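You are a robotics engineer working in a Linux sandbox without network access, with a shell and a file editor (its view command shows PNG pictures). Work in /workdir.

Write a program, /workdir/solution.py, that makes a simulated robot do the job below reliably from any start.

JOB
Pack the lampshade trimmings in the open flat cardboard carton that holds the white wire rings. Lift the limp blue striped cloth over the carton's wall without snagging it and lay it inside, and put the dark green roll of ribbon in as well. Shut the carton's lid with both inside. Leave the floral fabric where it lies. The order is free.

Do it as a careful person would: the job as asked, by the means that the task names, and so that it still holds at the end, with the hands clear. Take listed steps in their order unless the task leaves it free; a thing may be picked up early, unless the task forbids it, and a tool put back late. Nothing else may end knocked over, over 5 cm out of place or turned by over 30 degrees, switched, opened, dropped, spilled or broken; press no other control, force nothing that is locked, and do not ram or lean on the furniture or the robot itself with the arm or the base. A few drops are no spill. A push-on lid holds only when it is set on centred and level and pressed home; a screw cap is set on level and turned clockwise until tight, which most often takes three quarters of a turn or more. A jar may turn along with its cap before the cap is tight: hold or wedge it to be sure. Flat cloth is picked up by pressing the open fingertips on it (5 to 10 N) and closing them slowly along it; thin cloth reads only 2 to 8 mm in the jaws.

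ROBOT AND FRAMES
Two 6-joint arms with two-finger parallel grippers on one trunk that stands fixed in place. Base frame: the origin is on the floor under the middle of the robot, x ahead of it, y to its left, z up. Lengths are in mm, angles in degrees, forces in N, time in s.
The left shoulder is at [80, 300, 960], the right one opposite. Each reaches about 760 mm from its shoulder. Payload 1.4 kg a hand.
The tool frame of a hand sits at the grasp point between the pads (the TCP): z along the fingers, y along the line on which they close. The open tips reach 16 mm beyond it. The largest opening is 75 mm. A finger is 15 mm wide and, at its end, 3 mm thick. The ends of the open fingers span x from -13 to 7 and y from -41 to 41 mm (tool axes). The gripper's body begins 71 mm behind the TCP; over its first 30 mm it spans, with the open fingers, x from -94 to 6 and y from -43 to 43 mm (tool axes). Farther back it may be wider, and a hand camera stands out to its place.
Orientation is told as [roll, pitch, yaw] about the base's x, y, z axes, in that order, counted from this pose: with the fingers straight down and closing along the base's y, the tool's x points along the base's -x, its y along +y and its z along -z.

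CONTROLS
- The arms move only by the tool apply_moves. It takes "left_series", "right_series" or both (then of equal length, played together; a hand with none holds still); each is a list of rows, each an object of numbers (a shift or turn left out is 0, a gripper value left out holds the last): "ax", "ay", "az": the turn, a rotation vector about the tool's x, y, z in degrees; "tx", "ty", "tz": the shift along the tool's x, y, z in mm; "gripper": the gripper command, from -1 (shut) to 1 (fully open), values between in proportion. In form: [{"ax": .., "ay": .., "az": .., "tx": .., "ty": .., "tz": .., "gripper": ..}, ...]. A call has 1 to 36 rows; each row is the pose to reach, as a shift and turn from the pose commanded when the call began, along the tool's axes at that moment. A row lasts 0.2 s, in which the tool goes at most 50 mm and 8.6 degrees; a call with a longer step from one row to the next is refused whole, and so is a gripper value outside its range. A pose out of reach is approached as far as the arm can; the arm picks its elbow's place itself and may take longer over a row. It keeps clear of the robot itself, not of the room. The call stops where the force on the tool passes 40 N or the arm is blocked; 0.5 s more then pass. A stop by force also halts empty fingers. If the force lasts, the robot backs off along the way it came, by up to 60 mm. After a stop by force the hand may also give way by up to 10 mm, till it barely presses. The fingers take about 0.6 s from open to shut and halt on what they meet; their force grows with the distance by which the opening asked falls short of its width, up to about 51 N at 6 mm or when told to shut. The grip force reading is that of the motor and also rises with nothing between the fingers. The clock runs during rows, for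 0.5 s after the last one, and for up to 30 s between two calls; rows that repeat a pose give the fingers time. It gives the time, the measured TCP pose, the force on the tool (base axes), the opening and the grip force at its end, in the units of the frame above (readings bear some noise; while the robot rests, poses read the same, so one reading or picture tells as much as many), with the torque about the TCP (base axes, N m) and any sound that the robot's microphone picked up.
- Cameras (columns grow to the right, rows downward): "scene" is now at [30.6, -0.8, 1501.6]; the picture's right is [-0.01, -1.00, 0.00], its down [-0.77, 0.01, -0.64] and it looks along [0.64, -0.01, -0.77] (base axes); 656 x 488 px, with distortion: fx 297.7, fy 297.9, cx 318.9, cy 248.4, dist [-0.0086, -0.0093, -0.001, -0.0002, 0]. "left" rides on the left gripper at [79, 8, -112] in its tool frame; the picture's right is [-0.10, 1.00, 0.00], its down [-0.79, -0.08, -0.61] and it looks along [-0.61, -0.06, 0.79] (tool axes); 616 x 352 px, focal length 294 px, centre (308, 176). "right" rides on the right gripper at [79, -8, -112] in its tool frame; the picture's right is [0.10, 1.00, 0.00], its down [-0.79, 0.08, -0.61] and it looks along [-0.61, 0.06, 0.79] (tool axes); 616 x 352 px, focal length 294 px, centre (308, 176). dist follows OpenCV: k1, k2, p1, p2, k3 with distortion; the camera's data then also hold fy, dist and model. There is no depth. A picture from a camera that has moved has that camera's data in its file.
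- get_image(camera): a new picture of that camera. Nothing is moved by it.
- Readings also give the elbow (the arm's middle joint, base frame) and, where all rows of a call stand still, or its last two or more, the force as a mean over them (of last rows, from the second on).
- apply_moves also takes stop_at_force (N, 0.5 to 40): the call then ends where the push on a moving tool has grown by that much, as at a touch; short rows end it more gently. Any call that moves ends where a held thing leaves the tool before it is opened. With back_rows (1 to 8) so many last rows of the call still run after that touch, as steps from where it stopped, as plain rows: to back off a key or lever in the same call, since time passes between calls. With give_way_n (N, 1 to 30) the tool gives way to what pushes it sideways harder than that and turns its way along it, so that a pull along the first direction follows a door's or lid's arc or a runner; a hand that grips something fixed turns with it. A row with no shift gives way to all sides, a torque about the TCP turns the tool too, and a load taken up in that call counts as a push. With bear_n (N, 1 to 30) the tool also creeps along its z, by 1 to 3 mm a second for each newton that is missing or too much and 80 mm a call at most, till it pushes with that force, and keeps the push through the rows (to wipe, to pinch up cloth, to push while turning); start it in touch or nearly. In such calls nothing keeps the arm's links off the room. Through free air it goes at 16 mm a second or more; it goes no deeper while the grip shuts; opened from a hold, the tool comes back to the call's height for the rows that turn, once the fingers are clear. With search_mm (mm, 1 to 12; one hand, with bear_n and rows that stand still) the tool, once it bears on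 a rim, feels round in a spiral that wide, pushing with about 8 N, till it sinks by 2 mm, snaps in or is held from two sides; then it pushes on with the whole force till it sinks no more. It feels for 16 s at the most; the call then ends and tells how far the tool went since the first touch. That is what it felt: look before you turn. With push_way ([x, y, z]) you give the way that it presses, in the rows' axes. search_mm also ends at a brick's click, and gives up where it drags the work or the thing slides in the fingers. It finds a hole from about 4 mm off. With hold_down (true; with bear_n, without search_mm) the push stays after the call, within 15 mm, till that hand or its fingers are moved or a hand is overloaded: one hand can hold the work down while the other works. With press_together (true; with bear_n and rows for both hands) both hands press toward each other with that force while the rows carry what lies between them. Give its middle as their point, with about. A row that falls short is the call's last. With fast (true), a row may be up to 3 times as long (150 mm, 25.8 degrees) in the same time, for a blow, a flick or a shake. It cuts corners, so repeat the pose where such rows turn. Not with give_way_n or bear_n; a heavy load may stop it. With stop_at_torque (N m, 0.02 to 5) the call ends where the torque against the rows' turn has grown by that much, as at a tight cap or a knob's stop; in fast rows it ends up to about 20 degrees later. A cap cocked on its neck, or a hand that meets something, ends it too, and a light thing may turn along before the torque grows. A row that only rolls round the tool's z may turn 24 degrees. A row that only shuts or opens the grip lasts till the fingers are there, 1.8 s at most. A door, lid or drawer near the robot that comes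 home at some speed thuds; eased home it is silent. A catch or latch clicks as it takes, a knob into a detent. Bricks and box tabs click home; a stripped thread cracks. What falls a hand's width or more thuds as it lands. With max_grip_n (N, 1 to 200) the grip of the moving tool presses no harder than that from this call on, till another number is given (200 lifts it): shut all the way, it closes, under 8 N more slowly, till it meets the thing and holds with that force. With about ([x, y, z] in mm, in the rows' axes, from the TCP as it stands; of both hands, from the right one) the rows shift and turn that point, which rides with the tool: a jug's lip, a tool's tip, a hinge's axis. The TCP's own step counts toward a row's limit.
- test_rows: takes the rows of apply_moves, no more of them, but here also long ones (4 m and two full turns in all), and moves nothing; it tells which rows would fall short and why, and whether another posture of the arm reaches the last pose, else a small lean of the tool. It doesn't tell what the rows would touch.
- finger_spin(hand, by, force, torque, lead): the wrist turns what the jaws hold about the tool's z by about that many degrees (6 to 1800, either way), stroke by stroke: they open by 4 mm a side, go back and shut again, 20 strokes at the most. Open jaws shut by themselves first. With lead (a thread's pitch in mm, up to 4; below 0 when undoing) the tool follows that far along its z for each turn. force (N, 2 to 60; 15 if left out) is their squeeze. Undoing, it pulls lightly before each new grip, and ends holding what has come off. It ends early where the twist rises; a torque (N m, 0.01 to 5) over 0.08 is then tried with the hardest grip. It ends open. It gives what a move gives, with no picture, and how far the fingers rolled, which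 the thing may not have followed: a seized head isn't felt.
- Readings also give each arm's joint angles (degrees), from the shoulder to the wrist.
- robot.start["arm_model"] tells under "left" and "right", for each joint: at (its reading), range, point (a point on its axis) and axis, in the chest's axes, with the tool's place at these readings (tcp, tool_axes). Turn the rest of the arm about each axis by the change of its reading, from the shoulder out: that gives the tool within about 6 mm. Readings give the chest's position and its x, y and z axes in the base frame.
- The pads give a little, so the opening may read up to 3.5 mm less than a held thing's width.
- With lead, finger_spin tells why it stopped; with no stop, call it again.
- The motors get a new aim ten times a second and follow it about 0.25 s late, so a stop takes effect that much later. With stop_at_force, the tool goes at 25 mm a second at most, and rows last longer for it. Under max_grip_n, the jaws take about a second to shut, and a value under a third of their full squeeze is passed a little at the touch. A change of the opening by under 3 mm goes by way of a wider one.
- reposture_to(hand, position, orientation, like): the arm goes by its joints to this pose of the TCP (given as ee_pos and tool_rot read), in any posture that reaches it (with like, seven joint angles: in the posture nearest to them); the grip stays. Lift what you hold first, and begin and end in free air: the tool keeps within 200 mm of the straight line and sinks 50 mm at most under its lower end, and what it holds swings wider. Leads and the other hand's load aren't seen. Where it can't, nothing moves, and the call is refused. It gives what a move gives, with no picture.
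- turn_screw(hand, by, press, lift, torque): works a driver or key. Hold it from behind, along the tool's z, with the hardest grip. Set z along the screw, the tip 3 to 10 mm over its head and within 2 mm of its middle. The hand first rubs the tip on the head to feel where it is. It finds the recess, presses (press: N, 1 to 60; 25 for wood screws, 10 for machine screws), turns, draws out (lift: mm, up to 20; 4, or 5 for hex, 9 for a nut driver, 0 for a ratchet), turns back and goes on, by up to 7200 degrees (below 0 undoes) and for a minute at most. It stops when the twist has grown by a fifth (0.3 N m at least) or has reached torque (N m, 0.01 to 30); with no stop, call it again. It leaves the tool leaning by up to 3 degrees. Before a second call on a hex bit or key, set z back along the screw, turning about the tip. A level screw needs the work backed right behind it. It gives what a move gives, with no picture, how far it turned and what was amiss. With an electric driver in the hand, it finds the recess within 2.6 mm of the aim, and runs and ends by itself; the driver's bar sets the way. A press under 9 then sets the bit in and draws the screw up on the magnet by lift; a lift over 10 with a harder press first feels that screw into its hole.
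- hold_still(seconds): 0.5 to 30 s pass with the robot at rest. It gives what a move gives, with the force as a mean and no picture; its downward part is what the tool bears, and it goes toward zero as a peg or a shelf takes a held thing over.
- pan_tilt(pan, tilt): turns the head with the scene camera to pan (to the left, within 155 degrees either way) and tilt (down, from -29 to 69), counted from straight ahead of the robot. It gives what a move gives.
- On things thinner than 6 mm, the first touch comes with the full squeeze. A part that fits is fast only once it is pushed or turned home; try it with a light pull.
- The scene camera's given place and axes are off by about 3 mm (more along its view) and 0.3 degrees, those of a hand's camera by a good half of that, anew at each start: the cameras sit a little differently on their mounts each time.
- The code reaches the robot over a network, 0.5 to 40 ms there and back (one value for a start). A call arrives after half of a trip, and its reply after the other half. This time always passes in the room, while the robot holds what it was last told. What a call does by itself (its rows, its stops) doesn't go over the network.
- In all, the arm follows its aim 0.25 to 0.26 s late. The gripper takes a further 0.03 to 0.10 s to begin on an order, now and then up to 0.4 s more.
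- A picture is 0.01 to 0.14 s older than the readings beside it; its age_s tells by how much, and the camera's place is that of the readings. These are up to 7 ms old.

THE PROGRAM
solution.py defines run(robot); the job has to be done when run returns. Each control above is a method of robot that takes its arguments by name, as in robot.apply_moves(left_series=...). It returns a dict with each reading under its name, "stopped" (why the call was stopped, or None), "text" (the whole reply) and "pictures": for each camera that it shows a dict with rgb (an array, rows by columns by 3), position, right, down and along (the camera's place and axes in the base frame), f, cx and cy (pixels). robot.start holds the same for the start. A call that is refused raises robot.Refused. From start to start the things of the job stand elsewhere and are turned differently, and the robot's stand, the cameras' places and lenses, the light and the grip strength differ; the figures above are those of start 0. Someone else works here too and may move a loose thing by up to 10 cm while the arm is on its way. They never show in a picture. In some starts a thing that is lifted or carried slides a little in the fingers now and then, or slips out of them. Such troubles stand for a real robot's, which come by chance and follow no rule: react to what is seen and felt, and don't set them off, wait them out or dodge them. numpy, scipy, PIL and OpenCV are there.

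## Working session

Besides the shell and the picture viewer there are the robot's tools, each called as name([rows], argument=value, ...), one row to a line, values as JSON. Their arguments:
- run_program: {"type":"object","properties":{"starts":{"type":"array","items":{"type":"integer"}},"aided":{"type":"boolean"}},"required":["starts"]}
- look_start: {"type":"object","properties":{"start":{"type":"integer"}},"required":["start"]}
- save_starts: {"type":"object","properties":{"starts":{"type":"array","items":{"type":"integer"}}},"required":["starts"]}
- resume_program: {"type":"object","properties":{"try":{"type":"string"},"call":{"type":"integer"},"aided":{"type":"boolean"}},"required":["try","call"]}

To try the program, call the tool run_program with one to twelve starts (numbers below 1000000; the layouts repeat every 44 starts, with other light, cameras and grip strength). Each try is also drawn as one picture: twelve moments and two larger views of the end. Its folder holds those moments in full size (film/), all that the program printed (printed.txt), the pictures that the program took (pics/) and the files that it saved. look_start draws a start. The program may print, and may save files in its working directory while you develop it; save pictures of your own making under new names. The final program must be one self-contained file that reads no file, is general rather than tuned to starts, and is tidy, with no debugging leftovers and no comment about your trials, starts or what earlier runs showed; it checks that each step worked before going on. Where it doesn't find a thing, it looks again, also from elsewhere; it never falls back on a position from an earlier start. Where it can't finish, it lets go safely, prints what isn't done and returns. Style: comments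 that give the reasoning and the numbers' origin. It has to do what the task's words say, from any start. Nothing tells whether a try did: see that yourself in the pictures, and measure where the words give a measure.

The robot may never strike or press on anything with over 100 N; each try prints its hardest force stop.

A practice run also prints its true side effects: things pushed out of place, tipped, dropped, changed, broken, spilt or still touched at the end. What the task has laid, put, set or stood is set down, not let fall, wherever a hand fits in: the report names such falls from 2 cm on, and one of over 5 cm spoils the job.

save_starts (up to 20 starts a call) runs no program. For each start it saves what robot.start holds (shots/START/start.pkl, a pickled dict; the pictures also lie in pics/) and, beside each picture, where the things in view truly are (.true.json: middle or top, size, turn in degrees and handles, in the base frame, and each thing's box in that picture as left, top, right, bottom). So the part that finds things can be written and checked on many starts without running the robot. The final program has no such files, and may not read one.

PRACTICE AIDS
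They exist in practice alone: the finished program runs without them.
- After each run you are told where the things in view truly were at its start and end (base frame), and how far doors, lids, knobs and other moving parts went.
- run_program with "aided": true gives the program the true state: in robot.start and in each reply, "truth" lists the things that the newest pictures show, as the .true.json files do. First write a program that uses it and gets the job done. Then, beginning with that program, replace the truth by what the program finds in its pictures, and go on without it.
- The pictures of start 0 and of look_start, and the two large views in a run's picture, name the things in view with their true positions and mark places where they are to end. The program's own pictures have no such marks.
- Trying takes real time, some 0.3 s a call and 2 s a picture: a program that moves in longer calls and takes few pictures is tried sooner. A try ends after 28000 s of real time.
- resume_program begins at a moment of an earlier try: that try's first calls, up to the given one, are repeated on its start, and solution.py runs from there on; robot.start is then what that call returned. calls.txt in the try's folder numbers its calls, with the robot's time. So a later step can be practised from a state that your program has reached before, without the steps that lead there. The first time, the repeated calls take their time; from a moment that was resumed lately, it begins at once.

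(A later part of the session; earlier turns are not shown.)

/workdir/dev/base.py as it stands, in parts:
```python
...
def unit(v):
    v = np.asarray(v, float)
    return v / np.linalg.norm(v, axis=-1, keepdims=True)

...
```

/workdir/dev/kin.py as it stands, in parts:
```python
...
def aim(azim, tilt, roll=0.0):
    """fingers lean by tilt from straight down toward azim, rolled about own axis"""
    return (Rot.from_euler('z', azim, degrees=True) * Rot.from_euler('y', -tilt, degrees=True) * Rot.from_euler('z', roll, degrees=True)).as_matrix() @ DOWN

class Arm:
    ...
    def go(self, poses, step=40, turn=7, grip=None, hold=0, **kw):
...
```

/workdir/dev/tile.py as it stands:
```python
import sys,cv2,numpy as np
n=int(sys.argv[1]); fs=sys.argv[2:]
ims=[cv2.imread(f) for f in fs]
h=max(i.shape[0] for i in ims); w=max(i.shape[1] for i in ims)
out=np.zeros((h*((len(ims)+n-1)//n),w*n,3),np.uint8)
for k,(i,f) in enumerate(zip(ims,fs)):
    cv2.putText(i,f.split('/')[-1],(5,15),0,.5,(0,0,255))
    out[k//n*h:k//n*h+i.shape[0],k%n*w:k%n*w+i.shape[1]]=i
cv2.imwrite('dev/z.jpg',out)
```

View /workdir/dev/z.jpg

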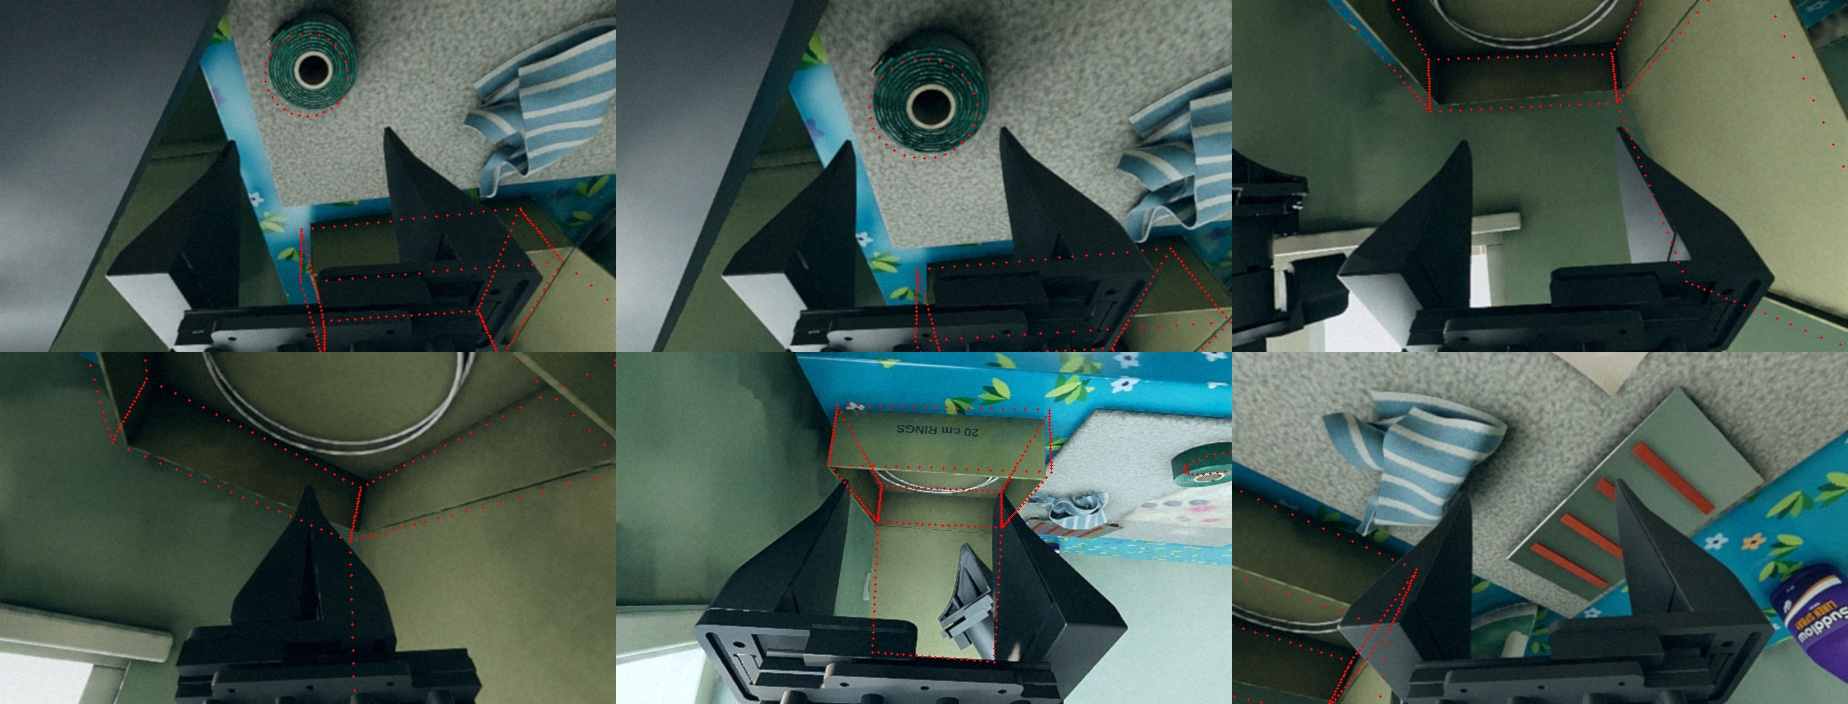

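run_program(starts=[1], aided=true)

```text
start 1: the program ran to its end; ended at 57 s after 77 calls; force stops 0; side effects: none; picture: runs/005_start1/film.png
truly, at the start (base frame, mm): ribbon roll middle [233.0, 122.0, 786.0], turned -103.0 degrees; ring carton middle [544.0, -36.0, 798.0], turned -43.0 degrees; striped rag middle [413.0, 204.0, 788.0], its own corners [[357.0, 187.0, 773.0], [363.0, 160.0, 798.0], [472.0, 116.0, 782.0], [369.0, 216.0, 782.0]], 27% lying open; ring carton lid middle [661.0, 91.0, 972.0], turned to 105.1 degrees (shut 0.0, open 120.0); iron rest middle [495.0, 368.0, 779.0], turned 135.0 degrees; wool pressing mat middle [276.0, 347.0, 766.0], turned -45.0 degrees; floral fabric piece middle [180.0, 387.0, 773.0], its own corners [[-43.0, 411.0, 772.0], [207.0, 186.0, 772.0], [381.0, 357.0, 780.0], [133.0, 581.0, 772.0]], 100% lying open; iron dial middle [699.0, 192.0, 807.0], turned to 0.0 degrees (shut 0.0, open 240.0); craft iron middle [688.0, 204.0, 817.0], turned 132.0 degrees; wire ring middle [538.0, -34.0, 765.0], turned 137.0 degrees; wire ring middle [552.0, -40.0, 768.0], turned 179.0 degrees; small spray bottle middle [629.0, 601.0, 872.0], turned -25.0 degrees
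truly, at the end (base frame, mm): ribbon roll middle [233.0, 122.0, 786.0], turned -103.0 degrees; ring carton middle [567.0, -55.0, 798.0], turned -42.0 degrees; striped rag middle [448.0, 33.0, 799.0], its own corners [[418.0, -30.0, 778.0], [383.0, 20.0, 785.0], [510.0, -14.0, 804.0], [413.0, 36.0, 765.0]], 24% lying open; ring carton lid middle [684.0, 73.0, 972.0], turned to 105.2 degrees (shut 0.0, open 120.0); wire ring middle [562.0, -53.0, 765.0], turned 138.0 degrees; wire ring middle [576.0, -59.0, 768.0], turned 179.0 degrees; iron dial middle [699.0, 192.0, 807.0], turned to 0.0 degrees (shut 0.0, open 240.0); craft iron middle [688.0, 204.0, 817.0], turned 132.0 degrees; wool pressing mat middle [276.0, 347.0, 766.0], turned -45.0 degrees; iron rest middle [495.0, 368.0, 779.0], turned 135.0 degrees; floral fabric piece middle [180.0, 387.0, 773.0], its own corners [[-43.0, 411.0, 772.0], [207.0, 186.0, 772.0], [381.0, 357.0, 780.0], [132.0, 581.0, 772.0]], 100% lying open
truly, parts that move: ring carton lid turns from 0 (shut) to 120 (open) degrees: 105.1 at the start, 105.1 to 105.2 on the way, 105.2 at the end; iron dial turns from 0 (shut) to 240 (open) degrees: 0 at the start, 0 to 0 on the way, 0 at the end; small spray bottle trigger turns from 0 (shut) to 20 (open) degrees: -0 at the start, -0 to -0 on the way, -0 at the end
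.0, 57.0, 827.0], [399.0, 76.0, 773.0], [418.0, -30.0, 778.0], [510.0, -14.0, 804.0]], 'top_z': 850.0, 'own_corners': [[418.0, -30.0, 778.0], [383.0, 20.0, 785.0], [510.0, -14.0, 804.0], [413.0, 36.0, 765.0]], 'lies_open': 0.24}
t=53.5 left cmd [470.5 -56.8 851. ] err [-96.5  78.3  -5.7] rot [ 4.3  6.2 -0.4] F [0.7 0.2 2.1] w 0.0 40.8 q [ 41.  21.   0. 115.  11.  90.   1.] None []
 []
    {'ribbon roll': [233.0, 122.0, 786.0], 'ring carton': [567.0, -55.0, 798.0], 'ring carton lid': 105.2} {'name': 'striped rag', 'centre': [448.0, 33.0, 799.0], 'corners': [[494.0, 57.0, 827.0], [399.0, 76.0, 773.0], [418.0, -30.0, 778.0], [510.0, -14.0, 804.0]], 'top_z': 850.0, 'own_corners': [[418.0, -30.0, 778.0], [383.0, 20.0, 785.0], [510.0, -14.0, 804.0], [413.0, 36.0, 765.0]], 'lies_open': 0.24}
t=54.3 left cmd [470.3 -57.1 844. ] err [-96.6  78.4  -5.7] rot [ 4.2  6.1 -0.4] F [0.6 0.2 1.5] w 0.0 41.1 q [ 42.  22.   0. 116.  10.  90.   1.] None []
 []
    {'ribbon roll': [233.0, 122.0, 786.0], 'ring carton': [567.0, -55.0, 798.0], 'ring carton lid': 105.2} {'name': 'striped rag', 'centre': [448.0, 33.0, 799.0], 'corners': [[494.0, 57.0, 827.0], [399.0, 76.0, 773.0], [418.0, -30.0, 778.0], [510.0, -14.0, 804.0]], 'top_z': 850.0, 'own_corners': [[418.0, -30.0, 778.0], [383.0, 20.0, 785.0], [510.0, -14.0, 804.0], [413.0, 36.0, 765.0]], 'lies_open': 0.24}
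t=55.4 left cmd [472.3 -54.9 871.7] err [-98.9  78.3 -18.8] rot [ 5.1  7.2 -0.3] F [-2.   1.9 -4.5] w 0.0 40.9 q [ 41.  20.   0. 113.  15.  90.   1.] None []
 []
    {'ribbon roll': [233.0, 122.0, 786.0], 'ring carton': [567.0, -55.0, 798.0], 'ring carton lid': 105.2} {'name': 'striped rag', 'centre': [448.0, 33.0, 799.0], 'corners': [[494.0, 57.0, 827.0], [399.0, 76.0, 773.0], [418.0, -30.0, 778.0], [510.0, -14.0, 804.0]], 'top_z': 850.0, 'own_corners': [[418.0, -30.0, 778.0], [383.0, 20.0, 785.0], [510.0, -14.0, 804.0], [413.0, 36.0, 765.0]], 'lies_open': 0.24}
t=57.1 left cmd [488.3 -37.4 937. ] err [-90.1  73.2 -20.6] rot [5.5 7.1 0.2] F [ 3.3 -3.7 -2.6] w 0.0 40.7 q [ 38.  18.   0. 102.  30.  89.  -2.] None []
 []
    {'ribbon roll': [233.0, 122.0, 786.0], 'ring carton': [567.0, -55.0, 798.0], 'ring carton lid': 105.2} {'name': 'striped rag', 'centre': [448.0, 33.0, 799.0], 'corners': [[494.0, 57.0, 827.0], [399.0, 76.0, 773.0], [418.0, -30.0, 778.0], [510.0, -14.0, 804.0]], 'top_z': 850.0, 'own_corners': [[418.0, -30.0, 778.0], [383.0, 20.0, 785.0], [510.0, -14.0, 804.0], [413.0, 36.0, 765.0]], 'lies_open': 0.24}
```

```bash
cd /workdir; d=$(ls -d runs/* | tail -1); echo $d; grep -v '^[a-z]' $d/printed.txt | grep -v '^ \[\]' | sed -e "s/'corners': .*'top_z'/top/" -e "s/'name': 'striped rag', //" -e 's/\.0\b//g' -e "s/'ribbon roll': \[233, 122, 786\], //" -e 's/  */ /g' | awk '{ if (NR>24 && $0 ~ /^ /) print substr($0,1,70); else print substr($0,1,230)}'
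```

```text
runs/005_start1
 {'ring carton': [544, -36, 798], 'ring carton lid': 105.1} {'centre': [413, 204, 788], top: 821, 'own_corners': [[357, 187, 773], [363, 160, 798], [472, 116, 782], [369, 216, 782]], 'lies_open': 0.27}
 {'ring carton': [544, -36, 798], 'ring carton lid': 105.1} {'centre': [413, 204, 787], top: 821, 'own_corners': [[357, 187, 773], [364, 159, 793], [472, 116, 782], [369, 216, 779]], 'lies_open': 0.27}
 {'ring carton': [544, -36, 798], 'ring carton lid': 105.1} {'centre': [406, 206, 837], top: 884, 'own_corners': [[345, 208, 773], [392, 169, 833], [454, 134, 801], [372, 215, 846]], 'lies_open': 0.17}
 {'ring carton': [544, -36, 798], 'ring carton lid': 105.1} {'centre': [409, 204, 985], top: 1032, 'own_corners': [[359, 203, 914], [395, 167, 982], [457, 132, 951], [376, 213, 994]], 'lies_open': 0.15}
 {'ring carton': [544, -36, 798], 'ring carton lid': 105.1} {'centre': [462, 27, 1004], top: 1046, 'own_corners': [[424, 39, 921], [435, -3, 997], [485, -57, 986], [434, 48, 1002]], 'lies_open': 0.15}
 {'ring carton': [567, -55, 797], 'ring carton lid': 105.1} {'centre': [460, 18, 849], top: 884, 'own_corners': [[405, -36, 816], [468, -20, 860], [543, -16, 845], [427, 9, 848]], 'lies_open': 0.19}
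 {'ring carton': [567, -55, 798], 'ring carton lid': 105.2} {'centre': [448, 33, 799], top: 850, 'own_corners': [[418, -30, 778], [383, 20, 785], [510, -14, 804], [413, 36, 765]], 'lies_open': 0.24}
 {'ring carton': [567, -55, 798], 'ring carton lid': 105.2} {'centre': [448, 33, 799], top: 850, 'own_corners': [[418, -30, 778], [383, 20, 785], [510, -14, 804], [413, 36, 765]], 'lies_open': 0.24}
 {'ring carton': [567, -55, 798], 'ring carton lid': 105.2} {'centre': [448, 33, 799], top: 850, 'own_corners': [[418, -30, 778], [383, 20, 785], [510, -14, 804], [413, 36, 765]], 'lies_open': 0.24}
 {'ring carton': [567, -55, 798], 'ring carton lid': 105.2} {'centre': [448, 33, 799], top: 850, 'own_corners': [[418, -30, 778], [383, 20, 785], [510, -14, 804], [413, 36, 765]], 'lies_open': 0.24}
 {'ring carton': [567, -55, 798], 'ring carton lid': 105.2} {'centre': [448, 33, 799], top: 850, 'own_corners': [[418, -30, 778], [383, 20, 785], [510, -14, 804], [413, 36, 765]], 'lies_open': 0.24}
 {'ring carton': [567, -55, 798], 'ring carton lid': 105.2} {'centre': [448, 33, 799], top: 850, 'own_corners': [[418, -30, 778], [383, 20, 785], [510, -14, 804], [413, 36, 765]], 'lies_open': 0.24}
 {'ring carton': [567, -55, 798], 'ring carton lid': 105.2} {'centre': [448, 33, 799], top: 850, 'own_corners': [[418, -30, 778], [383, 20, 785], [510, -14, 804], [413, 36, 765]], 'lies_open': 0.24}
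 {'ring carton': [567, -55, 798], 'ring carton lid': 105.2} {'centre': [448, 33, 799], top: 850, 'own_corners': [[418, -30, 778], [383, 20, 785], [510, -14, 804], [413, 36, 765]], 'lies_open': 0.24}
 {'ring carton': [567, -55, 798], 'ring carton lid': 105.2} {'centre': [448, 33, 799], top: 850, 'own_corners': [[418, -30, 778], [383, 20, 785], [510, -14, 804], [413, 36, 765]], 'lies_open': 0.24}
 {'ring carton': [567, -55, 798], 'ring carton lid': 105.2} {'centre': [448, 33, 799], top: 850, 'own_corners': [[418, -30, 778], [383, 20, 785], [510, -14, 804], [413, 36, 765]], 'lies_open': 0.24}
 {'ring carton': [567, -55, 798], 'ring carton lid': 105.2} {'centre': [448, 33, 799], top: 850, 'own_corners': [[418, -30, 778], [383, 20, 785], [510, -14, 804], [413, 36, 765]], 'lies_open': 0.24}
 {'ring carton': [567, -55, 798], 'ring carton lid': 105.2} {'centre': [448, 33, 799], top: 850, 'own_corners': [[418, -30, 778], [383, 20, 785], [510, -14, 804], [413, 36, 765]], 'lies_open': 0.24}
 {'ring carton': [567, -55, 798], 'ring carton lid': 105.2} {'centre': [448, 33, 799], top: 850, 'own_corners': [[418, -30, 778], [383, 20, 785], [510, -14, 804], [413, 36, 765]], 'lies_open': 0.24}
 {'ring carton': [567, -55, 798], 'ring carton lid': 105.2} {'centre': [448, 33, 799], top: 850, 'own_corners': [[418, -30, 778], [383, 20, 785], [510, -14, 804], [413, 36, 765]], 'lies_open': 0.24}
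 {'ring carton': [567, -55, 798], 'ring carton lid': 105.2} {'centre': [448, 33, 799], top: 850, 'own_corners': [[418, -30, 778], [383, 20, 785], [510, -14, 804], [413, 36, 765]], 'lies_open': 0.24}
 {'ring carton': [567, -55, 798], 'ring carton lid': 105.2} {'centre': [448, 33, 799], top: 850, 'own_corners': [[418, -30, 778], [383, 20, 785], [510, -14, 804], [413, 36, 765]], 'lies_open': 0.24}
 {'ring carton': [567, -55, 798], 'ring carton lid': 105.2} {'centre': [448, 33, 799], top: 850, 'own_corners': [[418, -30, 778], [383, 20, 785], [510, -14, 804], [413, 36, 765]], 'lies_open': 0.24}
 {'ring carton': [567, -55, 798], 'ring carton lid': 105.2} {'centre': [448, 33, 799], top: 850, 'own_corners': [[418, -30, 778], [383, 20, 785], [510, -14, 804], [413, 36, 765]], 'lies_open': 0.24}
 {'ring carton': [567, -55, 798], 'ring carton lid': 105.2} {'centre':
 {'ring carton': [567, -55, 798], 'ring carton lid': 105.2} {'centre':
 {'ring carton': [567, -55, 798], 'ring carton lid': 105.2} {'centre':
 {'ring carton': [567, -55, 798], 'ring carton lid': 105.2} {'centre':
 {'ring carton': [567, -55, 798], 'ring carton lid': 105.2} {'centre':
```

```bash
cd /workdir; d=$(ls -d runs/* | tail -1); grep '^t=' $d/printed.txt | sed -e 's/  */ /g' | head -22 | cut -c1-170; cd $d/pics; ls *.png | head -20 | tr '\n' ' '; cd /workdir; python3 dev/tile.py 3 $(ls $d/pics/*.png | sed -n '5,13p')
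```

```text
t=2.6 right cmd [ 300. -240. 900.] err [0.5 0. 0. ] rot [-0.3 0.3 -0.2] F [-0.5 0.7 -0.6] w 75.0 0.0 q [ 2. -16. 0. 139. 37. 61. -52.] None []
t=3.7 left cmd [413. 204. 888.] err [0.4 1.8 2.4] rot [ 0. -0.3 0. ] F [-6.4 1.8 -0.6] w 75.0 0.0 q [15. 32. 0. 83. 64. 90. 0.] None []
t=4.6 left cmd [413. 204. 818.] err [3.2 1.3 8. ] rot [-0.1 -0.7 0. ] F [-0.6 -0.4 1.2] w 75.0 0.0 q [15. 37. 0. 91. 51. 90. 0.] None []
t=5.7 left cmd [413. 204. 803.] err [2.7 0.5 7. ] rot [-0.1 -0.6 -0.1] F [1.5 0. 1.3] w 75.0 0.2 q [15. 39. 0. 92. 48. 90. 0.] None []
t=6.8 left cmd [413. 204. 793.] err [2.5 0.4 6.6] rot [-0.1 -0.6 -0.1] F [0.8 0.6 1.3] w 75.0 0.0 q [15. 40. 0. 93. 47. 90. 0.] None []
t=8.0 left cmd [413. 204. 788.] err [2.2 0. 6.5] rot [-0.1 -0.6 -0.1] F [-0.2 0.4 1. ] w 75.0 0.0 q [15. 40. 0. 93. 46. 90. 0.] None []
t=9.1 left cmd [413. 204. 783.] err [ 2.5 -0.5 5.7] rot [-0.1 -0.7 -0.2] F [0. 0. 1.7] w 75.0 0.1 q [15. 41. 0. 94. 45. 90. 0.] None []
t=10.2 left cmd [413. 204. 778.] err [ 3. -0.3 10. ] rot [-0.1 -0.7 -0.1] F [0.3 0.2 4.3] w 75.0 0.1 q [15. 41. 0. 94. 44. 90. 0.] None []
t=11.3 left cmd [413. 204. 778.] err [3.3 0.1 9.8] rot [-0.1 -0.7 -0.2] F [-0.9 0.5 4.1] w 56.1 0.0 q [15. 41. 0. 94. 44. 90. -0.] None []
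t=13.1 left cmd [413. 204. 778.] err [ 4.1 -0.1 9.8] rot [-0.2 -1.1 -0.1] F [1.7 1. 5.9] w 36.3 1.6 q [15. 41. 0. 94. 44. 90. 0.] None []
t=14.4 left cmd [413. 204. 778.] err [ 4.6 -0.1 9.8] rot [-0.2 -1.2 -0.1] F [ 2.7 -1.2 5.7] w 18.3 0.0 q [15. 41. 0. 94. 44. 90. 0.] None []
t=15.8 left cmd [413. 204. 778.] err [ 4.5 -0.6 9.9] rot [-0.3 -1.3 -0.1] F [ 2.8 -1.4 4.5] w 4.8 34.2 q [15. 41. 0. 94. 44. 90. 0.] None []
t=17.3 left cmd [413. 204. 848.] err [-4.3 1.8 -6.3] rot [ 0.4 1.2 -0.1] F [ 0.2 0.3 -3.7] w 4.8 33.6 q [15. 36. 0. 89. 56. 90. 0.] None []
t=19.4 left cmd [ 413. 204. 1018.] err [ 0.2 1.1 -28.3] rot [ 0.1 0.4 -0.1] F [ 6.2 -1.8 1.2] w 4.8 34.6 q [15. 33. 0. 60. 88. 90. -0.] None []
t=21.8 left cmd [ 540. -36. 1010.] err [-81.5 68.7 -18.1] rot [5.1 7.5 0.3] F [-1.6 0.5 -0.3] w 4.8 33.3 q [34. 55. 0. 19. 90. 90. -1.] None []
t=25.2 left cmd [540. -36. 800.] err [-76.2 58.3 47.7] rot [-2.4 -0.7 -1. ] F [-3.1 2.5 18.3] w 4.8 33.8 q [29. 36. 0. 92. 26. 85. 54.] None []
t=27.3 left cmd [540. -36. 800.] err [-68.5 42.3 58.2] rot [-6.2 -3. -1.2] F [-4.7 1. 17.7] w 56.1 0.1 q [29. 36. 0. 92. 22. 84. 56.] None []
t=30.2 left cmd [ 400. 150. 1000.] err [-77.4 62.4 15.4] rot [4.7 6. 0.2] F [ 1.9 -2.4 3.4] w 56.7 0.1 q [ 20. -28. 0. 125. 40. 92. -2.] None []
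t=32.2 left cmd [576.2 265. 992.6] err [-84.4 65.7 1.1] rot [4.9 6.7 0.3] F [-6.6 -7. -3. ] w 0.0 40.4 q [-21. 25. 0. 84. 57. 28. -70.] None []
t=33.3 left cmd [638.8 207.5 992.6] err [-86.6 66.7 -8.1] rot [ 4.3 6.5 -0.2] F [-7.4 -2.5 -1.9] w 0.0 40.5 q [-12. 31. 0. 78. 41. 31. -52.] None []
t=34.4 left cmd [ 619.4 186.4 1009.2] err [-78.9 66.9 -11.8] rot [ 4.3 6.8 -0. ] F [5.5 3.6 1.3] w 0.0 40.6 q [ -9. 26. 0. 83. 38. 33. -48.] None []
t=35.6 left cmd [ 598.3 163.5 1020.5] err [-78.3 65.2 -11.5] rot [ 4.4 6.9 -0.1] F [5.5 1.9 2.1] w 0.0 40.4 q [ -6. 20. 0. 89. 34. 34. -44.] None []
000_left.png 000_right.png 000_scene.png 003_left.png 011_left.png 019_left.png 020_right.png 022_left.png 023_right.png 024_scene.png 026_left.png 027_right.png 028_scene.png 030_left.png 031_right.png 032_scene.png 036_scene.png 039_scene.png 041_scene.png 043_scene.png 
```

View /workdir/dev/z.jpg

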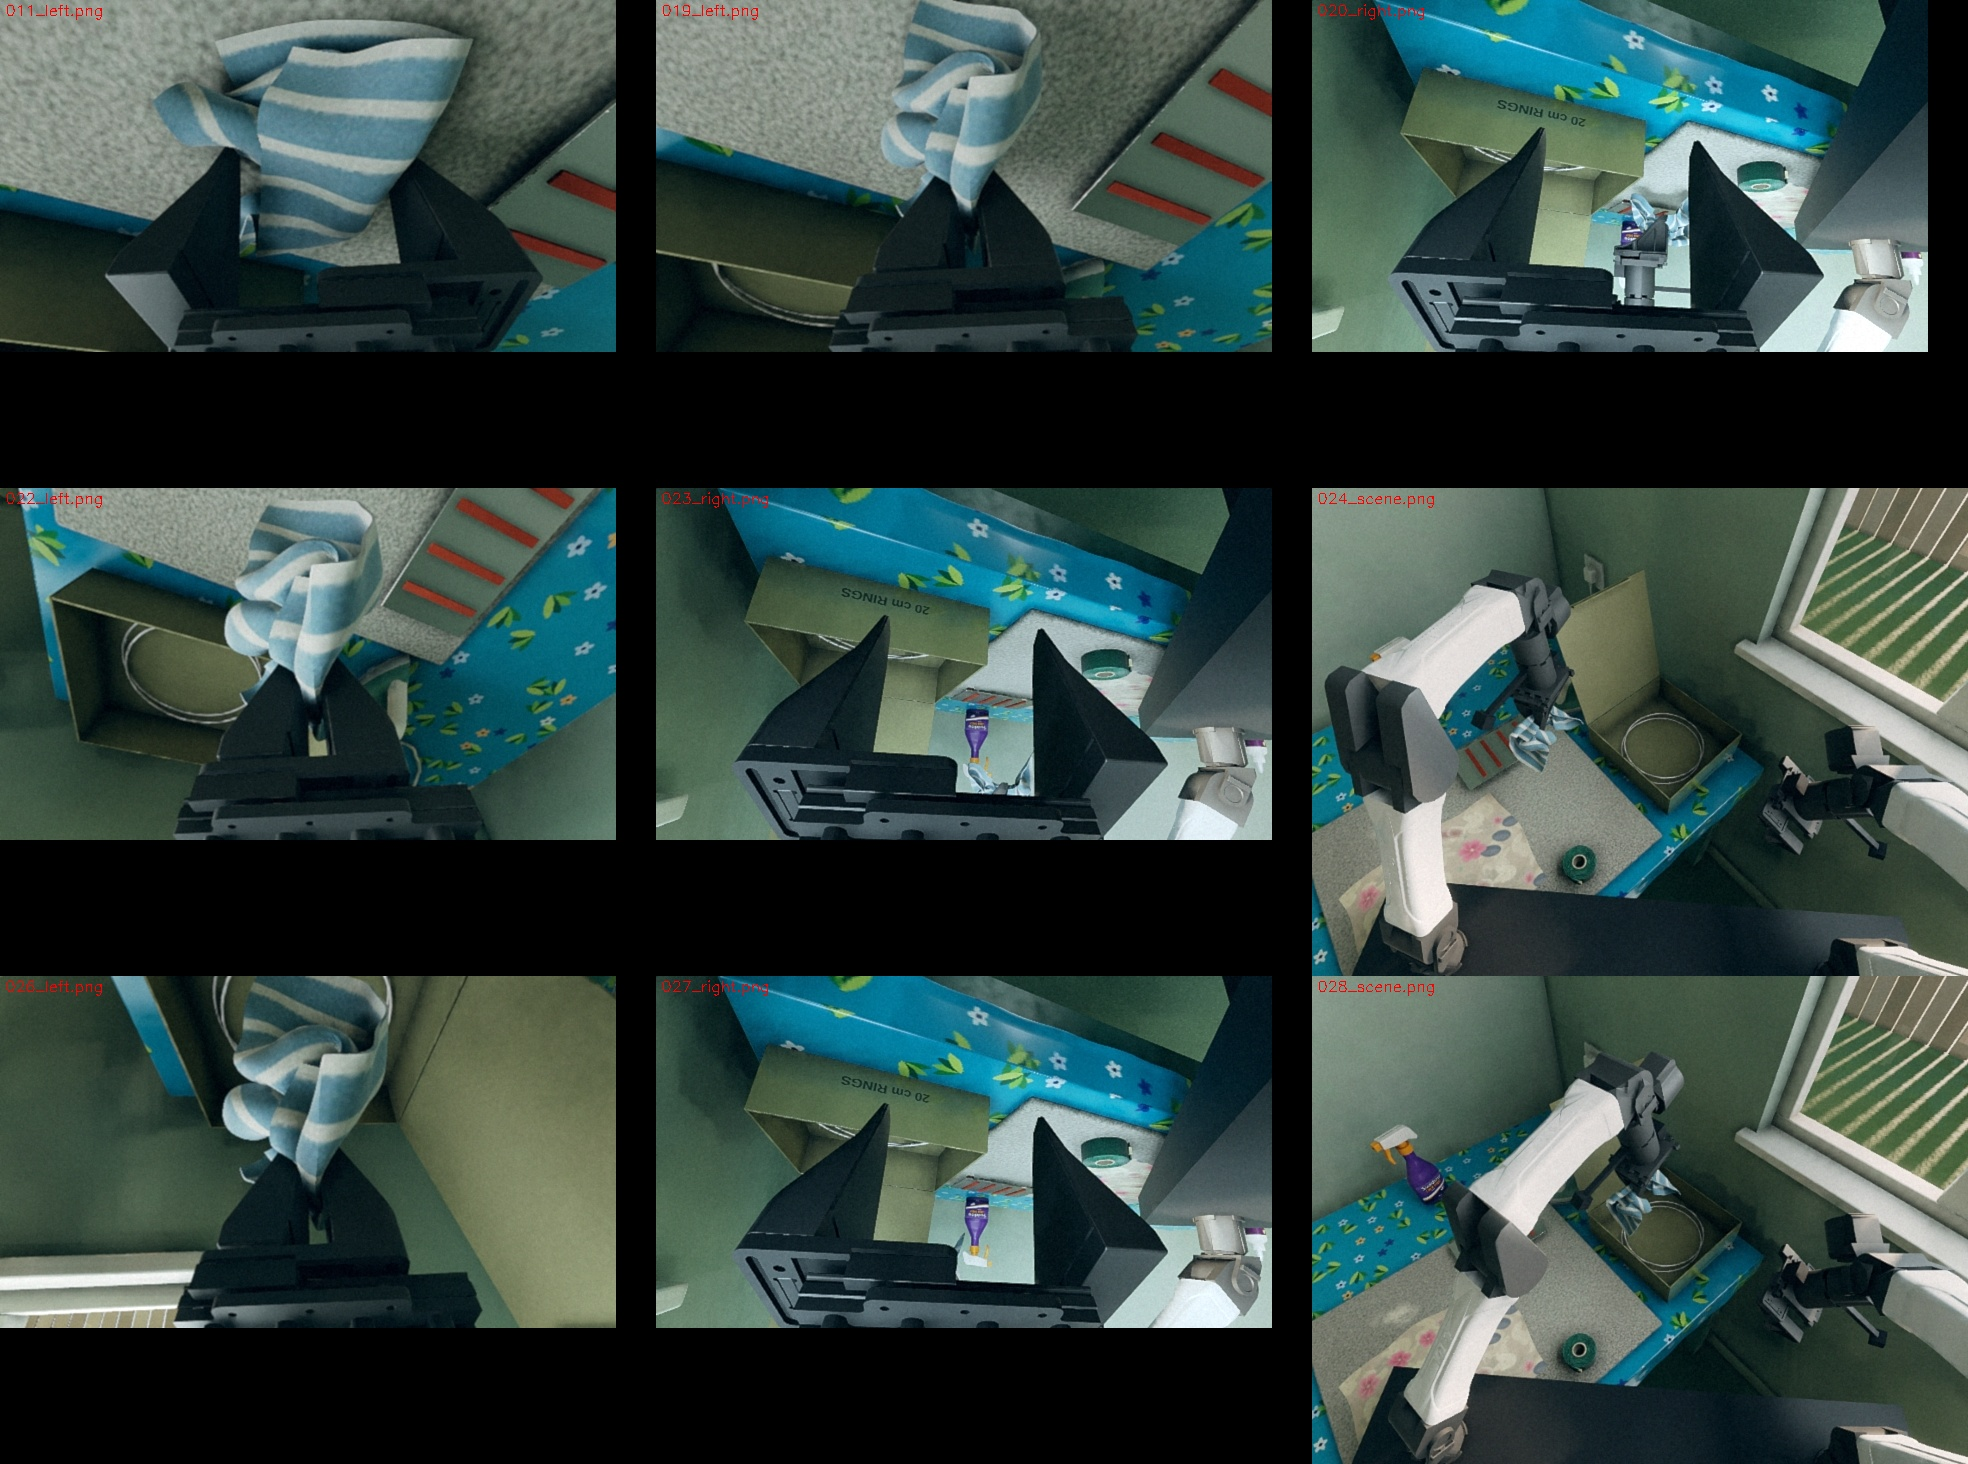

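```bash
cd /workdir; cat > dev/e3.py <<'E'

def run(robot):
    TT = lambda r: {x['name']: x for x in r['truth']}
    T = TT(robot.start)
    L = Arm(robot, 'left'); Rr = Arm(robot, 'right')
    def tell():
        t = TT(L.r)
        print('   ', {k: t[k].get('now', t[k]['centre']) for k in t if k in ('ring carton', 'ring carton lid')}, t['ring carton']['tilt'], [l for l in L.r['text'].split('\n') if not l.startswith(('left', 'right', 'chest', 'head', 'clock'))])
    lid = T['ring carton lid']; piv = np.array(lid['pivot']); c = np.array(T['ring carton']['centre']); c[2] = piv[2]
    fwd = unit(c - piv); ax = np.cross(Z, fwd)
    if ax @ (piv - [60, 300, 0]) < 0: ax = -ax
    P = lambda a, r, s: piv + r * (np.cos(np.radians(a)) * fwd + np.sin(np.radians(a)) * Z) + s * ax
    Rr.go([([300, -270, 900], aim(45, 25))])
    R = aim(-30, 70)
    L.go([([396, 303, 940], L.cR), ([450, 290, 990], aim(-10, 50)), (P(125, 190, -180), R)], grip=-1)
    L.go([(P(125, 190, -95), R)])
    robot.get_image(camera='scene')
    for a in (115, 105, 95, 85, 75, 85, 95, 105, 85, 65, 55, 45, 55, 65, 75):
        L.go([(P(a, 190, -95), R)], step=12)
        tell()
    robot.get_image(camera='scene')
    R = aim(-35, 50)
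    for a in (50, 35, 25, 15, 10, 8, 30, 10, 6, 4, 2, 0, 10, 30):
        L.go([(P(a, 200, -60), R)], step=12)
        tell()
        if a in (30,): robot.get_image(camera='right'); robot.get_image(camera='scene')
E
cat dev/base.py dev/kin.py dev/e3.py > solution.py
```

```text
(no output)
```

run_program(starts=[1], aided=true)

```text
start 1: the program ran to its end; ended at 42 s after 38 calls; force stops 0; side effects: none; picture: runs/006_start1/film.png
truly, at the start (base frame, mm): ribbon roll middle [233.0, 122.0, 786.0], turned -103.0 degrees; ring carton middle [544.0, -36.0, 798.0], turned -43.0 degrees; striped rag middle [413.0, 204.0, 788.0], its own corners [[357.0, 187.0, 773.0], [363.0, 160.0, 798.0], [472.0, 116.0, 782.0], [369.0, 216.0, 782.0]], 27% lying open; ring carton lid middle [661.0, 91.0, 972.0], turned to 105.1 degrees (shut 0.0, open 120.0); iron rest middle [495.0, 368.0, 779.0], turned 135.0 degrees; wool pressing mat middle [276.0, 347.0, 766.0], turned -45.0 degrees; floral fabric piece middle [180.0, 387.0, 773.0], its own corners [[-43.0, 411.0, 772.0], [207.0, 186.0, 772.0], [381.0, 357.0, 780.0], [133.0, 581.0, 772.0]], 100% lying open; iron dial middle [699.0, 192.0, 807.0], turned to 0.0 degrees (shut 0.0, open 240.0); craft iron middle [688.0, 204.0, 817.0], turned 132.0 degrees; wire ring middle [538.0, -34.0, 765.0], turned 137.0 degrees; wire ring middle [552.0, -40.0, 768.0], turned 179.0 degrees; small spray bottle middle [629.0, 601.0, 872.0], turned -25.0 degrees
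truly, at the end (base frame, mm): ribbon roll middle [233.0, 122.0, 786.0], turned -103.0 degrees; ring carton middle [544.0, -36.0, 798.0], turned -43.0 degrees; striped rag middle [413.0, 204.0, 788.0], its own corners [[357.0, 187.0, 773.0], [363.0, 160.0, 798.0], [472.0, 116.0, 782.0], [369.0, 216.0, 782.0]], 27% lying open; ring carton lid middle [540.0, -40.0, 838.0], turned to -0.0 degrees (shut 0.0, open 120.0); wire ring middle [538.0, -34.0, 765.0], turned 137.0 degrees; wire ring middle [552.0, -40.0, 768.0], turned 179.0 degrees; iron dial middle [699.0, 192.0, 807.0], turned to 0.0 degrees (shut 0.0, open 240.0); craft iron middle [688.0, 204.0, 817.0], turned 132.0 degrees; iron rest middle [495.0, 368.0, 779.0], turned 135.0 degrees
truly, parts that move: ring carton lid turns from 0 (shut) to 120 (open) degrees: 105.1 at the start, -0 to 105.1 on the way, -0 at the end; iron dial turns from 0 (shut) to 240 (open) degrees: 0 at the start, 0 to 0 on the way, 0 at the end
id': 22.7} 0 []
t=30.7 left cmd [460.1 -38.6 888.8] err [ 1.4 -0.6  7.4] rot [-0.5 -0.5 -0.4] F [0.5 0.5 2.7] w 0.0 39.9 q [ 41.  28.   0. 102.  -0.  95.   4.] None []
    {'ring carton': [544.0, -36.0, 798.0], 'ring carton lid': 12.5} 0 []
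t=31.6 left cmd [457.5 -41.4 871.7] err [2.  0.1 6.8] rot [-0.4 -0.5 -0.4] F [0.  0.5 2.2] w 0.0 40.7 q [ 42.  29.   0. 104.  -4.  95.   4.] None []
    {'ring carton': [544.0, -36.0, 798.0], 'ring carton lid': 7.4} 0 []
t=32.3 left cmd [456.8 -42.2 864.8] err [ 1.6 -0.8  6.7] rot [-0.4 -0.5 -0.3] F [-1.5  2.8  3.1] w 0.0 40.4 q [ 42.  30.   0. 105.  -5.  95.   4.] None []
    {'ring carton': [544.0, -36.0, 798.0], 'ring carton lid': 5.3} 0 []
t=34.3 left cmd [473.6 -23.9 937. ] err [ -2.2  -0.1 -10.7] rot [0.6 0.5 0.3] F [-0.9 -0.8 -1.6] w 0.0 40.7 q [39. 25.  0. 98.  8. 93.  3.] None []
    {'ring carton': [544.0, -36.0, 798.0], 'ring carton lid': 4.3} 0 []
t=36.0 left cmd [457.5 -41.4 871.7] err [ 1.4 -0.1  6.2] rot [-0.4 -0.4 -0.4] F [ 2.  -0.2  1.6] w 0.0 40.5 q [ 42.  29.   0. 104.  -4.  95.   4.] None []
    {'ring carton': [544.0, -36.0, 798.0], 'ring carton lid': 4.3} 0 []
t=36.9 left cmd [456.2 -42.8 857.9] err [ 2.9 -0.2  7. ] rot [-0.5 -0.5 -0.4] F [ 1.2 -0.7  2.2] w 0.0 40.2 q [ 42.  31.   0. 105.  -7.  95.   4.] None []
    {'ring carton': [544.0, -36.0, 798.0], 'ring carton lid': 3.4} 0 []
t=37.6 left cmd [455.8 -43.3 851. ] err [1.6 0.4 5.4] rot [-0.4 -0.5 -0.3] F [0.1 0.6 2.7] w 0.0 40.5 q [ 42.  32.   0. 106.  -8.  95.   4.] None []
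    {'ring carton': [544.0, -36.0, 798.0], 'ring carton lid': 1.0} 0 []
t=38.4 left cmd [455.6 -43.6 844. ] err [ 3.1 -1.   8.8] rot [-0.7 -0.7 -0.4] F [0.1 0.2 1.3] w 0.0 40.4 q [ 42.  32.   0. 106. -10.  95.   4.] None []
    {'ring carton': [544.0, -36.0, 798.0], 'ring carton lid': -0.0} 0 ['heard: click']
t=39.1 left cmd [455.5 -43.6 837. ] err [ 6.  -4.2 15.3] rot [-1.5 -1.7 -0.3] F [-0.6  1.1  2.3] w 0.0 39.9 q [ 42.  33.   0. 106. -12.  95.   4.] None []
    {'ring carton': [544.0, -36.0, 798.0], 'ring carton lid': -0.0} 0 []
t=40.2 left cmd [457.5 -41.4 871.7] err [ -3.7   2.2 -10.8] rot [ 0.7  0.8 -0.2] F [-0.5  0.6 -3.9] w 0.0 40.2 q [ 42.  31.   0. 105.  -5.  95.   4.] None []
    {'ring carton': [544.0, -36.0, 798.0], 'ring carton lid': -0.0} 0 []
t=41.9 left cmd [473.6 -23.9 937. ] err [-2.4 -0.3 -9.2] rot [0.7 0.6 0.2] F [-0.4 -0.6 -4.5] w 0.0 40.8 q [39. 25.  0. 97.  9. 93.  3.] None []
    {'ring carton': [544.0, -36.0, 798.0], 'ring carton lid': -0.0} 0 []
```

```bash
cd /workdir; d=$(ls -d runs/* | tail -1); echo $d; cat $d/printed.txt | sed -e 's/  */ /g' -e 's/rot \[[^]]*\]//' -e 's/ w .*None.*//' -e 's/ring carton//g' | tr -d '\n' | sed 's/t=/\nt=/g' | cut -c1-220
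```

```text
runs/006_start1

t=2.1 right cmd [ 300. -270. 900.] err [ 0.6 0.3 -0.9]  F [4.5 0.1 1.1]
t=5.8 left cmd [576.2 265. 992.6] err [-2.3 -1.8 -0. ]  F [-1.9 -1.1 1.1]
t=6.9 left cmd [638.8 207.5 992.6] err [-1.2 1.5 6.2]  F [-9.2 0.7 -1.8]
t=8.0 left cmd [ 619.4 186.4 1009.2] err [ 3.9 1.4 -1.8]  F [ 7.9 0. -0.2] {'': [544.0, -36.0, 798.0], ' lid': 99.3} 0 []
t=9.1 left cmd [ 598.3 163.5 1020.5] err [ 3. 1.6 -2.7]  F [ 5. -0.3 0.2] {'': [544.0, -36.0, 798.0], ' lid': 92.6} 0 []
t=10.2 left cmd [ 576.3 139.5 1026.3] err [ 2.8 -0.2 -5.6]  F [4. 0. 0.1] {'': [544.0, -36.0, 798.0], ' lid': 85.4} 0 []
t=11.4 left cmd [ 553.9 115.1 1026.3] err [ 2. 1.4 -6. ]  F [ 7.5 -0.7 1.3] {'': [544.0, -36.0, 798.0], ' lid': 78.1} 0 []
t=12.5 left cmd [ 531.8 91.1 1020.5] err [ 2.4 2. -5.7]  F [ 3.7 -0.4 0.8] {'': [544.0, -36.0, 798.0], ' lid': 68.8} 0 []
t=13.6 left cmd [ 553.9 115.1 1026.3] err [-1.4 -0.1 2.3]  F [-5.2 0.9 -1.9] {'': [544.0, -36.0, 798.0], ' lid': 68.8} 0 []
t=14.7 left cmd [ 576.3 139.5 1026.3] err [-0.7 1.3 1.8]  F [-5.9 1.1 -1.8] {'': [544.0, -36.0, 798.0], ' lid': 68.8} 0 []
t=15.8 left cmd [ 598.3 163.5 1020.5] err [-2.4 -0.4 2.3]  F [-7.2 1.4 -2.7] {'': [544.0, -36.0, 798.0], ' lid': 68.8} 0 []
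t=17.6 left cmd [ 553.9 115.1 1026.3] err [ 1.2 -0.4 -4.5]  F [ 5. -1. 0.6] {'': [544.0, -36.0, 798.0], ' lid': 68.8} 0 []
t=19.3 left cmd [ 510.7 68.2 1009.2] err [ 1.9 0.2 -4.2]  F [ 6.8 -2.6 0.8] {'': [544.0, -36.0, 798.0], ' lid': 58.9} 0 []
t=20.4 left cmd [491.3 47.1 992.6] err [ 2. -0.6 -2.2]  F [ 4.1 -1.5 0.1] {'': [544.0, -36.0, 798.0], ' lid': 49.9} 0 []
t=21.5 left cmd [474.1 28.4 971.4] err [ 1.2 -0.7 6.3]  F [0.1 0. 3.1] {'': [544.0, -36.0, 798.0], ' lid': 42.5} 0 []
t=22.6 left cmd [491.3 47.1 992.6] err [-1.5 -0.6 -9.6]  F [-0.5 -0.7 -3.7] {'': [544.0, -36.0, 798.0], ' lid': 42.5} 0 []
t=23.7 left cmd [ 510.7 68.2 1009.2] err [-1. -0.1 -9.4]  F [-1.4 1.1 -2.7] {'': [544.0, -36.0, 798.0], ' lid': 42.5} 0 []
t=24.8 left cmd [ 531.8 91.1 1020.5] err [-1. -0.4 1.9]  F [-3.4 0.5 -1.4] {'': [544.0, -36.0, 798.0], ' lid': 42.5} 0 []
t=27.0 left cmd [503.8 9. 990.2] err [-0.9 1.9 1.3]  F [-5.5 4.5 -4.2] {'': [544.0, -36.0, 798.0], ' lid': 42.5} 0 []
t=28.5 left cmd [480. -17. 951.7] err [1.1 1.2 7.3]  F [ 0.5 -0.3 1.9] {'': [544.0, -36.0, 798.0], ' lid': 32.7} 0 []
t=29.6 left cmd [468.2 -29.8 921.5] err [2.4 0.3 7.6]  F [0.3 0.1 2.4] {'': [544.0, -36.0, 798.0], ' lid': 22.7} 0 []
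t=30.7 left cmd [460.1 -38.6 888.8] err [ 1.4 -0.6 7.4]  F [0.5 0.5 2.7] {'': [544.0, -36.0, 798.0], ' lid': 12.5} 0 []
t=31.6 left cmd [457.5 -41.4 871.7] err [2. 0.1 6.8]  F [0. 0.5 2.2] {'': [544.0, -36.0, 798.0], ' lid': 7.4} 0 []
t=32.3 left cmd [456.8 -42.2 864.8] err [ 1.6 -0.8 6.7]  F [-1.5 2.8 3.1] {'': [544.0, -36.0, 798.0], ' lid': 5.3} 0 []
t=34.3 left cmd [473.6 -23.9 937. ] err [ -2.2 -0.1 -10.7]  F [-0.9 -0.8 -1.6] {'': [544.0, -36.0, 798.0], ' lid': 4.3} 0 []
t=36.0 left cmd [457.5 -41.4 871.7] err [ 1.4 -0.1 6.2]  F [ 2. -0.2 1.6] {'': [544.0, -36.0, 798.0], ' lid': 4.3} 0 []
t=36.9 left cmd [456.2 -42.8 857.9] err [ 2.9 -0.2 7. ]  F [ 1.2 -0.7 2.2] {'': [544.0, -36.0, 798.0], ' lid': 3.4} 0 []
t=37.6 left cmd [455.8 -43.3 851. ] err [1.6 0.4 5.4]  F [0.1 0.6 2.7] {'': [544.0, -36.0, 798.0], ' lid': 1.0} 0 []
t=38.4 left cmd [455.6 -43.6 844. ] err [ 3.1 -1. 8.8]  F [0.1 0.2 1.3] {'': [544.0, -36.0, 798.0], ' lid': -0.0} 0 ['heard: click']
t=39.1 left cmd [455.5 -43.6 837. ] err [ 6. -4.2 15.3]  F [-0.6 1.1 2.3] {'': [544.0, -36.0, 798.0], ' lid': -0.0} 0 []
t=40.2 left cmd [457.5 -41.4 871.7] err [ -3.7 2.2 -10.8]  F [-0.5 0.6 -3.9] {'': [544.0, -36.0, 798.0], ' lid': -0.0} 0 []
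t=41.9 left cmd [473.6 -23.9 937. ] err [-2.4 -0.3 -9.2]  F [-0.4 -0.6 -4.5] {'': [544.0, -36.0, 798.0], ' lid': -0.0} 0 []
```

```bash
cd /workdir; cat > dev/e4.py <<'E'

def run(robot):
    import pickle
    L = Arm(robot, 'left'); Rr = Arm(robot, 'right')
    out = []
    def snap(*cams):
        for c in cams:
            out.append((c, robot.get_image(camera=c)['pictures'][c], {k: v for k, v in L.r.items() if k != 'pictures'}))
    robot.pan_tilt(pan=5, tilt=62)
    Rr.go([([330, -270, 960], aim(20, 20)), ([420, -190, 1090], aim(70, 50))])
    L.go([([396, 303, 940], L.cR), ([470, 270, 1200], aim(-5, 90))])
    L.go([([480, 120, 1220], aim(-23, 90))])
    snap('scene')
    L.go([(L.cp, aim(-23, 90, 90))]); snap('scene')
    L.go([(L.cp, aim(-23, 90, 0))], grip=-1); snap('scene')
    L.go([([480, 200, 1200], aim(-15, 90)), ([480, 200, 1080], aim(-15, 80))]); snap('right')
    L.go([([400, 120, 980], aim(-25, 20))]); snap('right', 'scene')
    L.go([([400, 120, 980], aim(-25, 20, 90))]); snap('right')
    L.go([([400, 120, 980], aim(-25, 20, 90))], grip=1, hold=3); snap('right')
    Rr.go([([330, -190, 960], aim(120, 45, 0))]); snap('right')
    pickle.dump(out, open('survey.pkl', 'wb'))
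E
cat dev/base.py dev/kin.py dev/e4.py > solution.py
```

```text
(no output)
```

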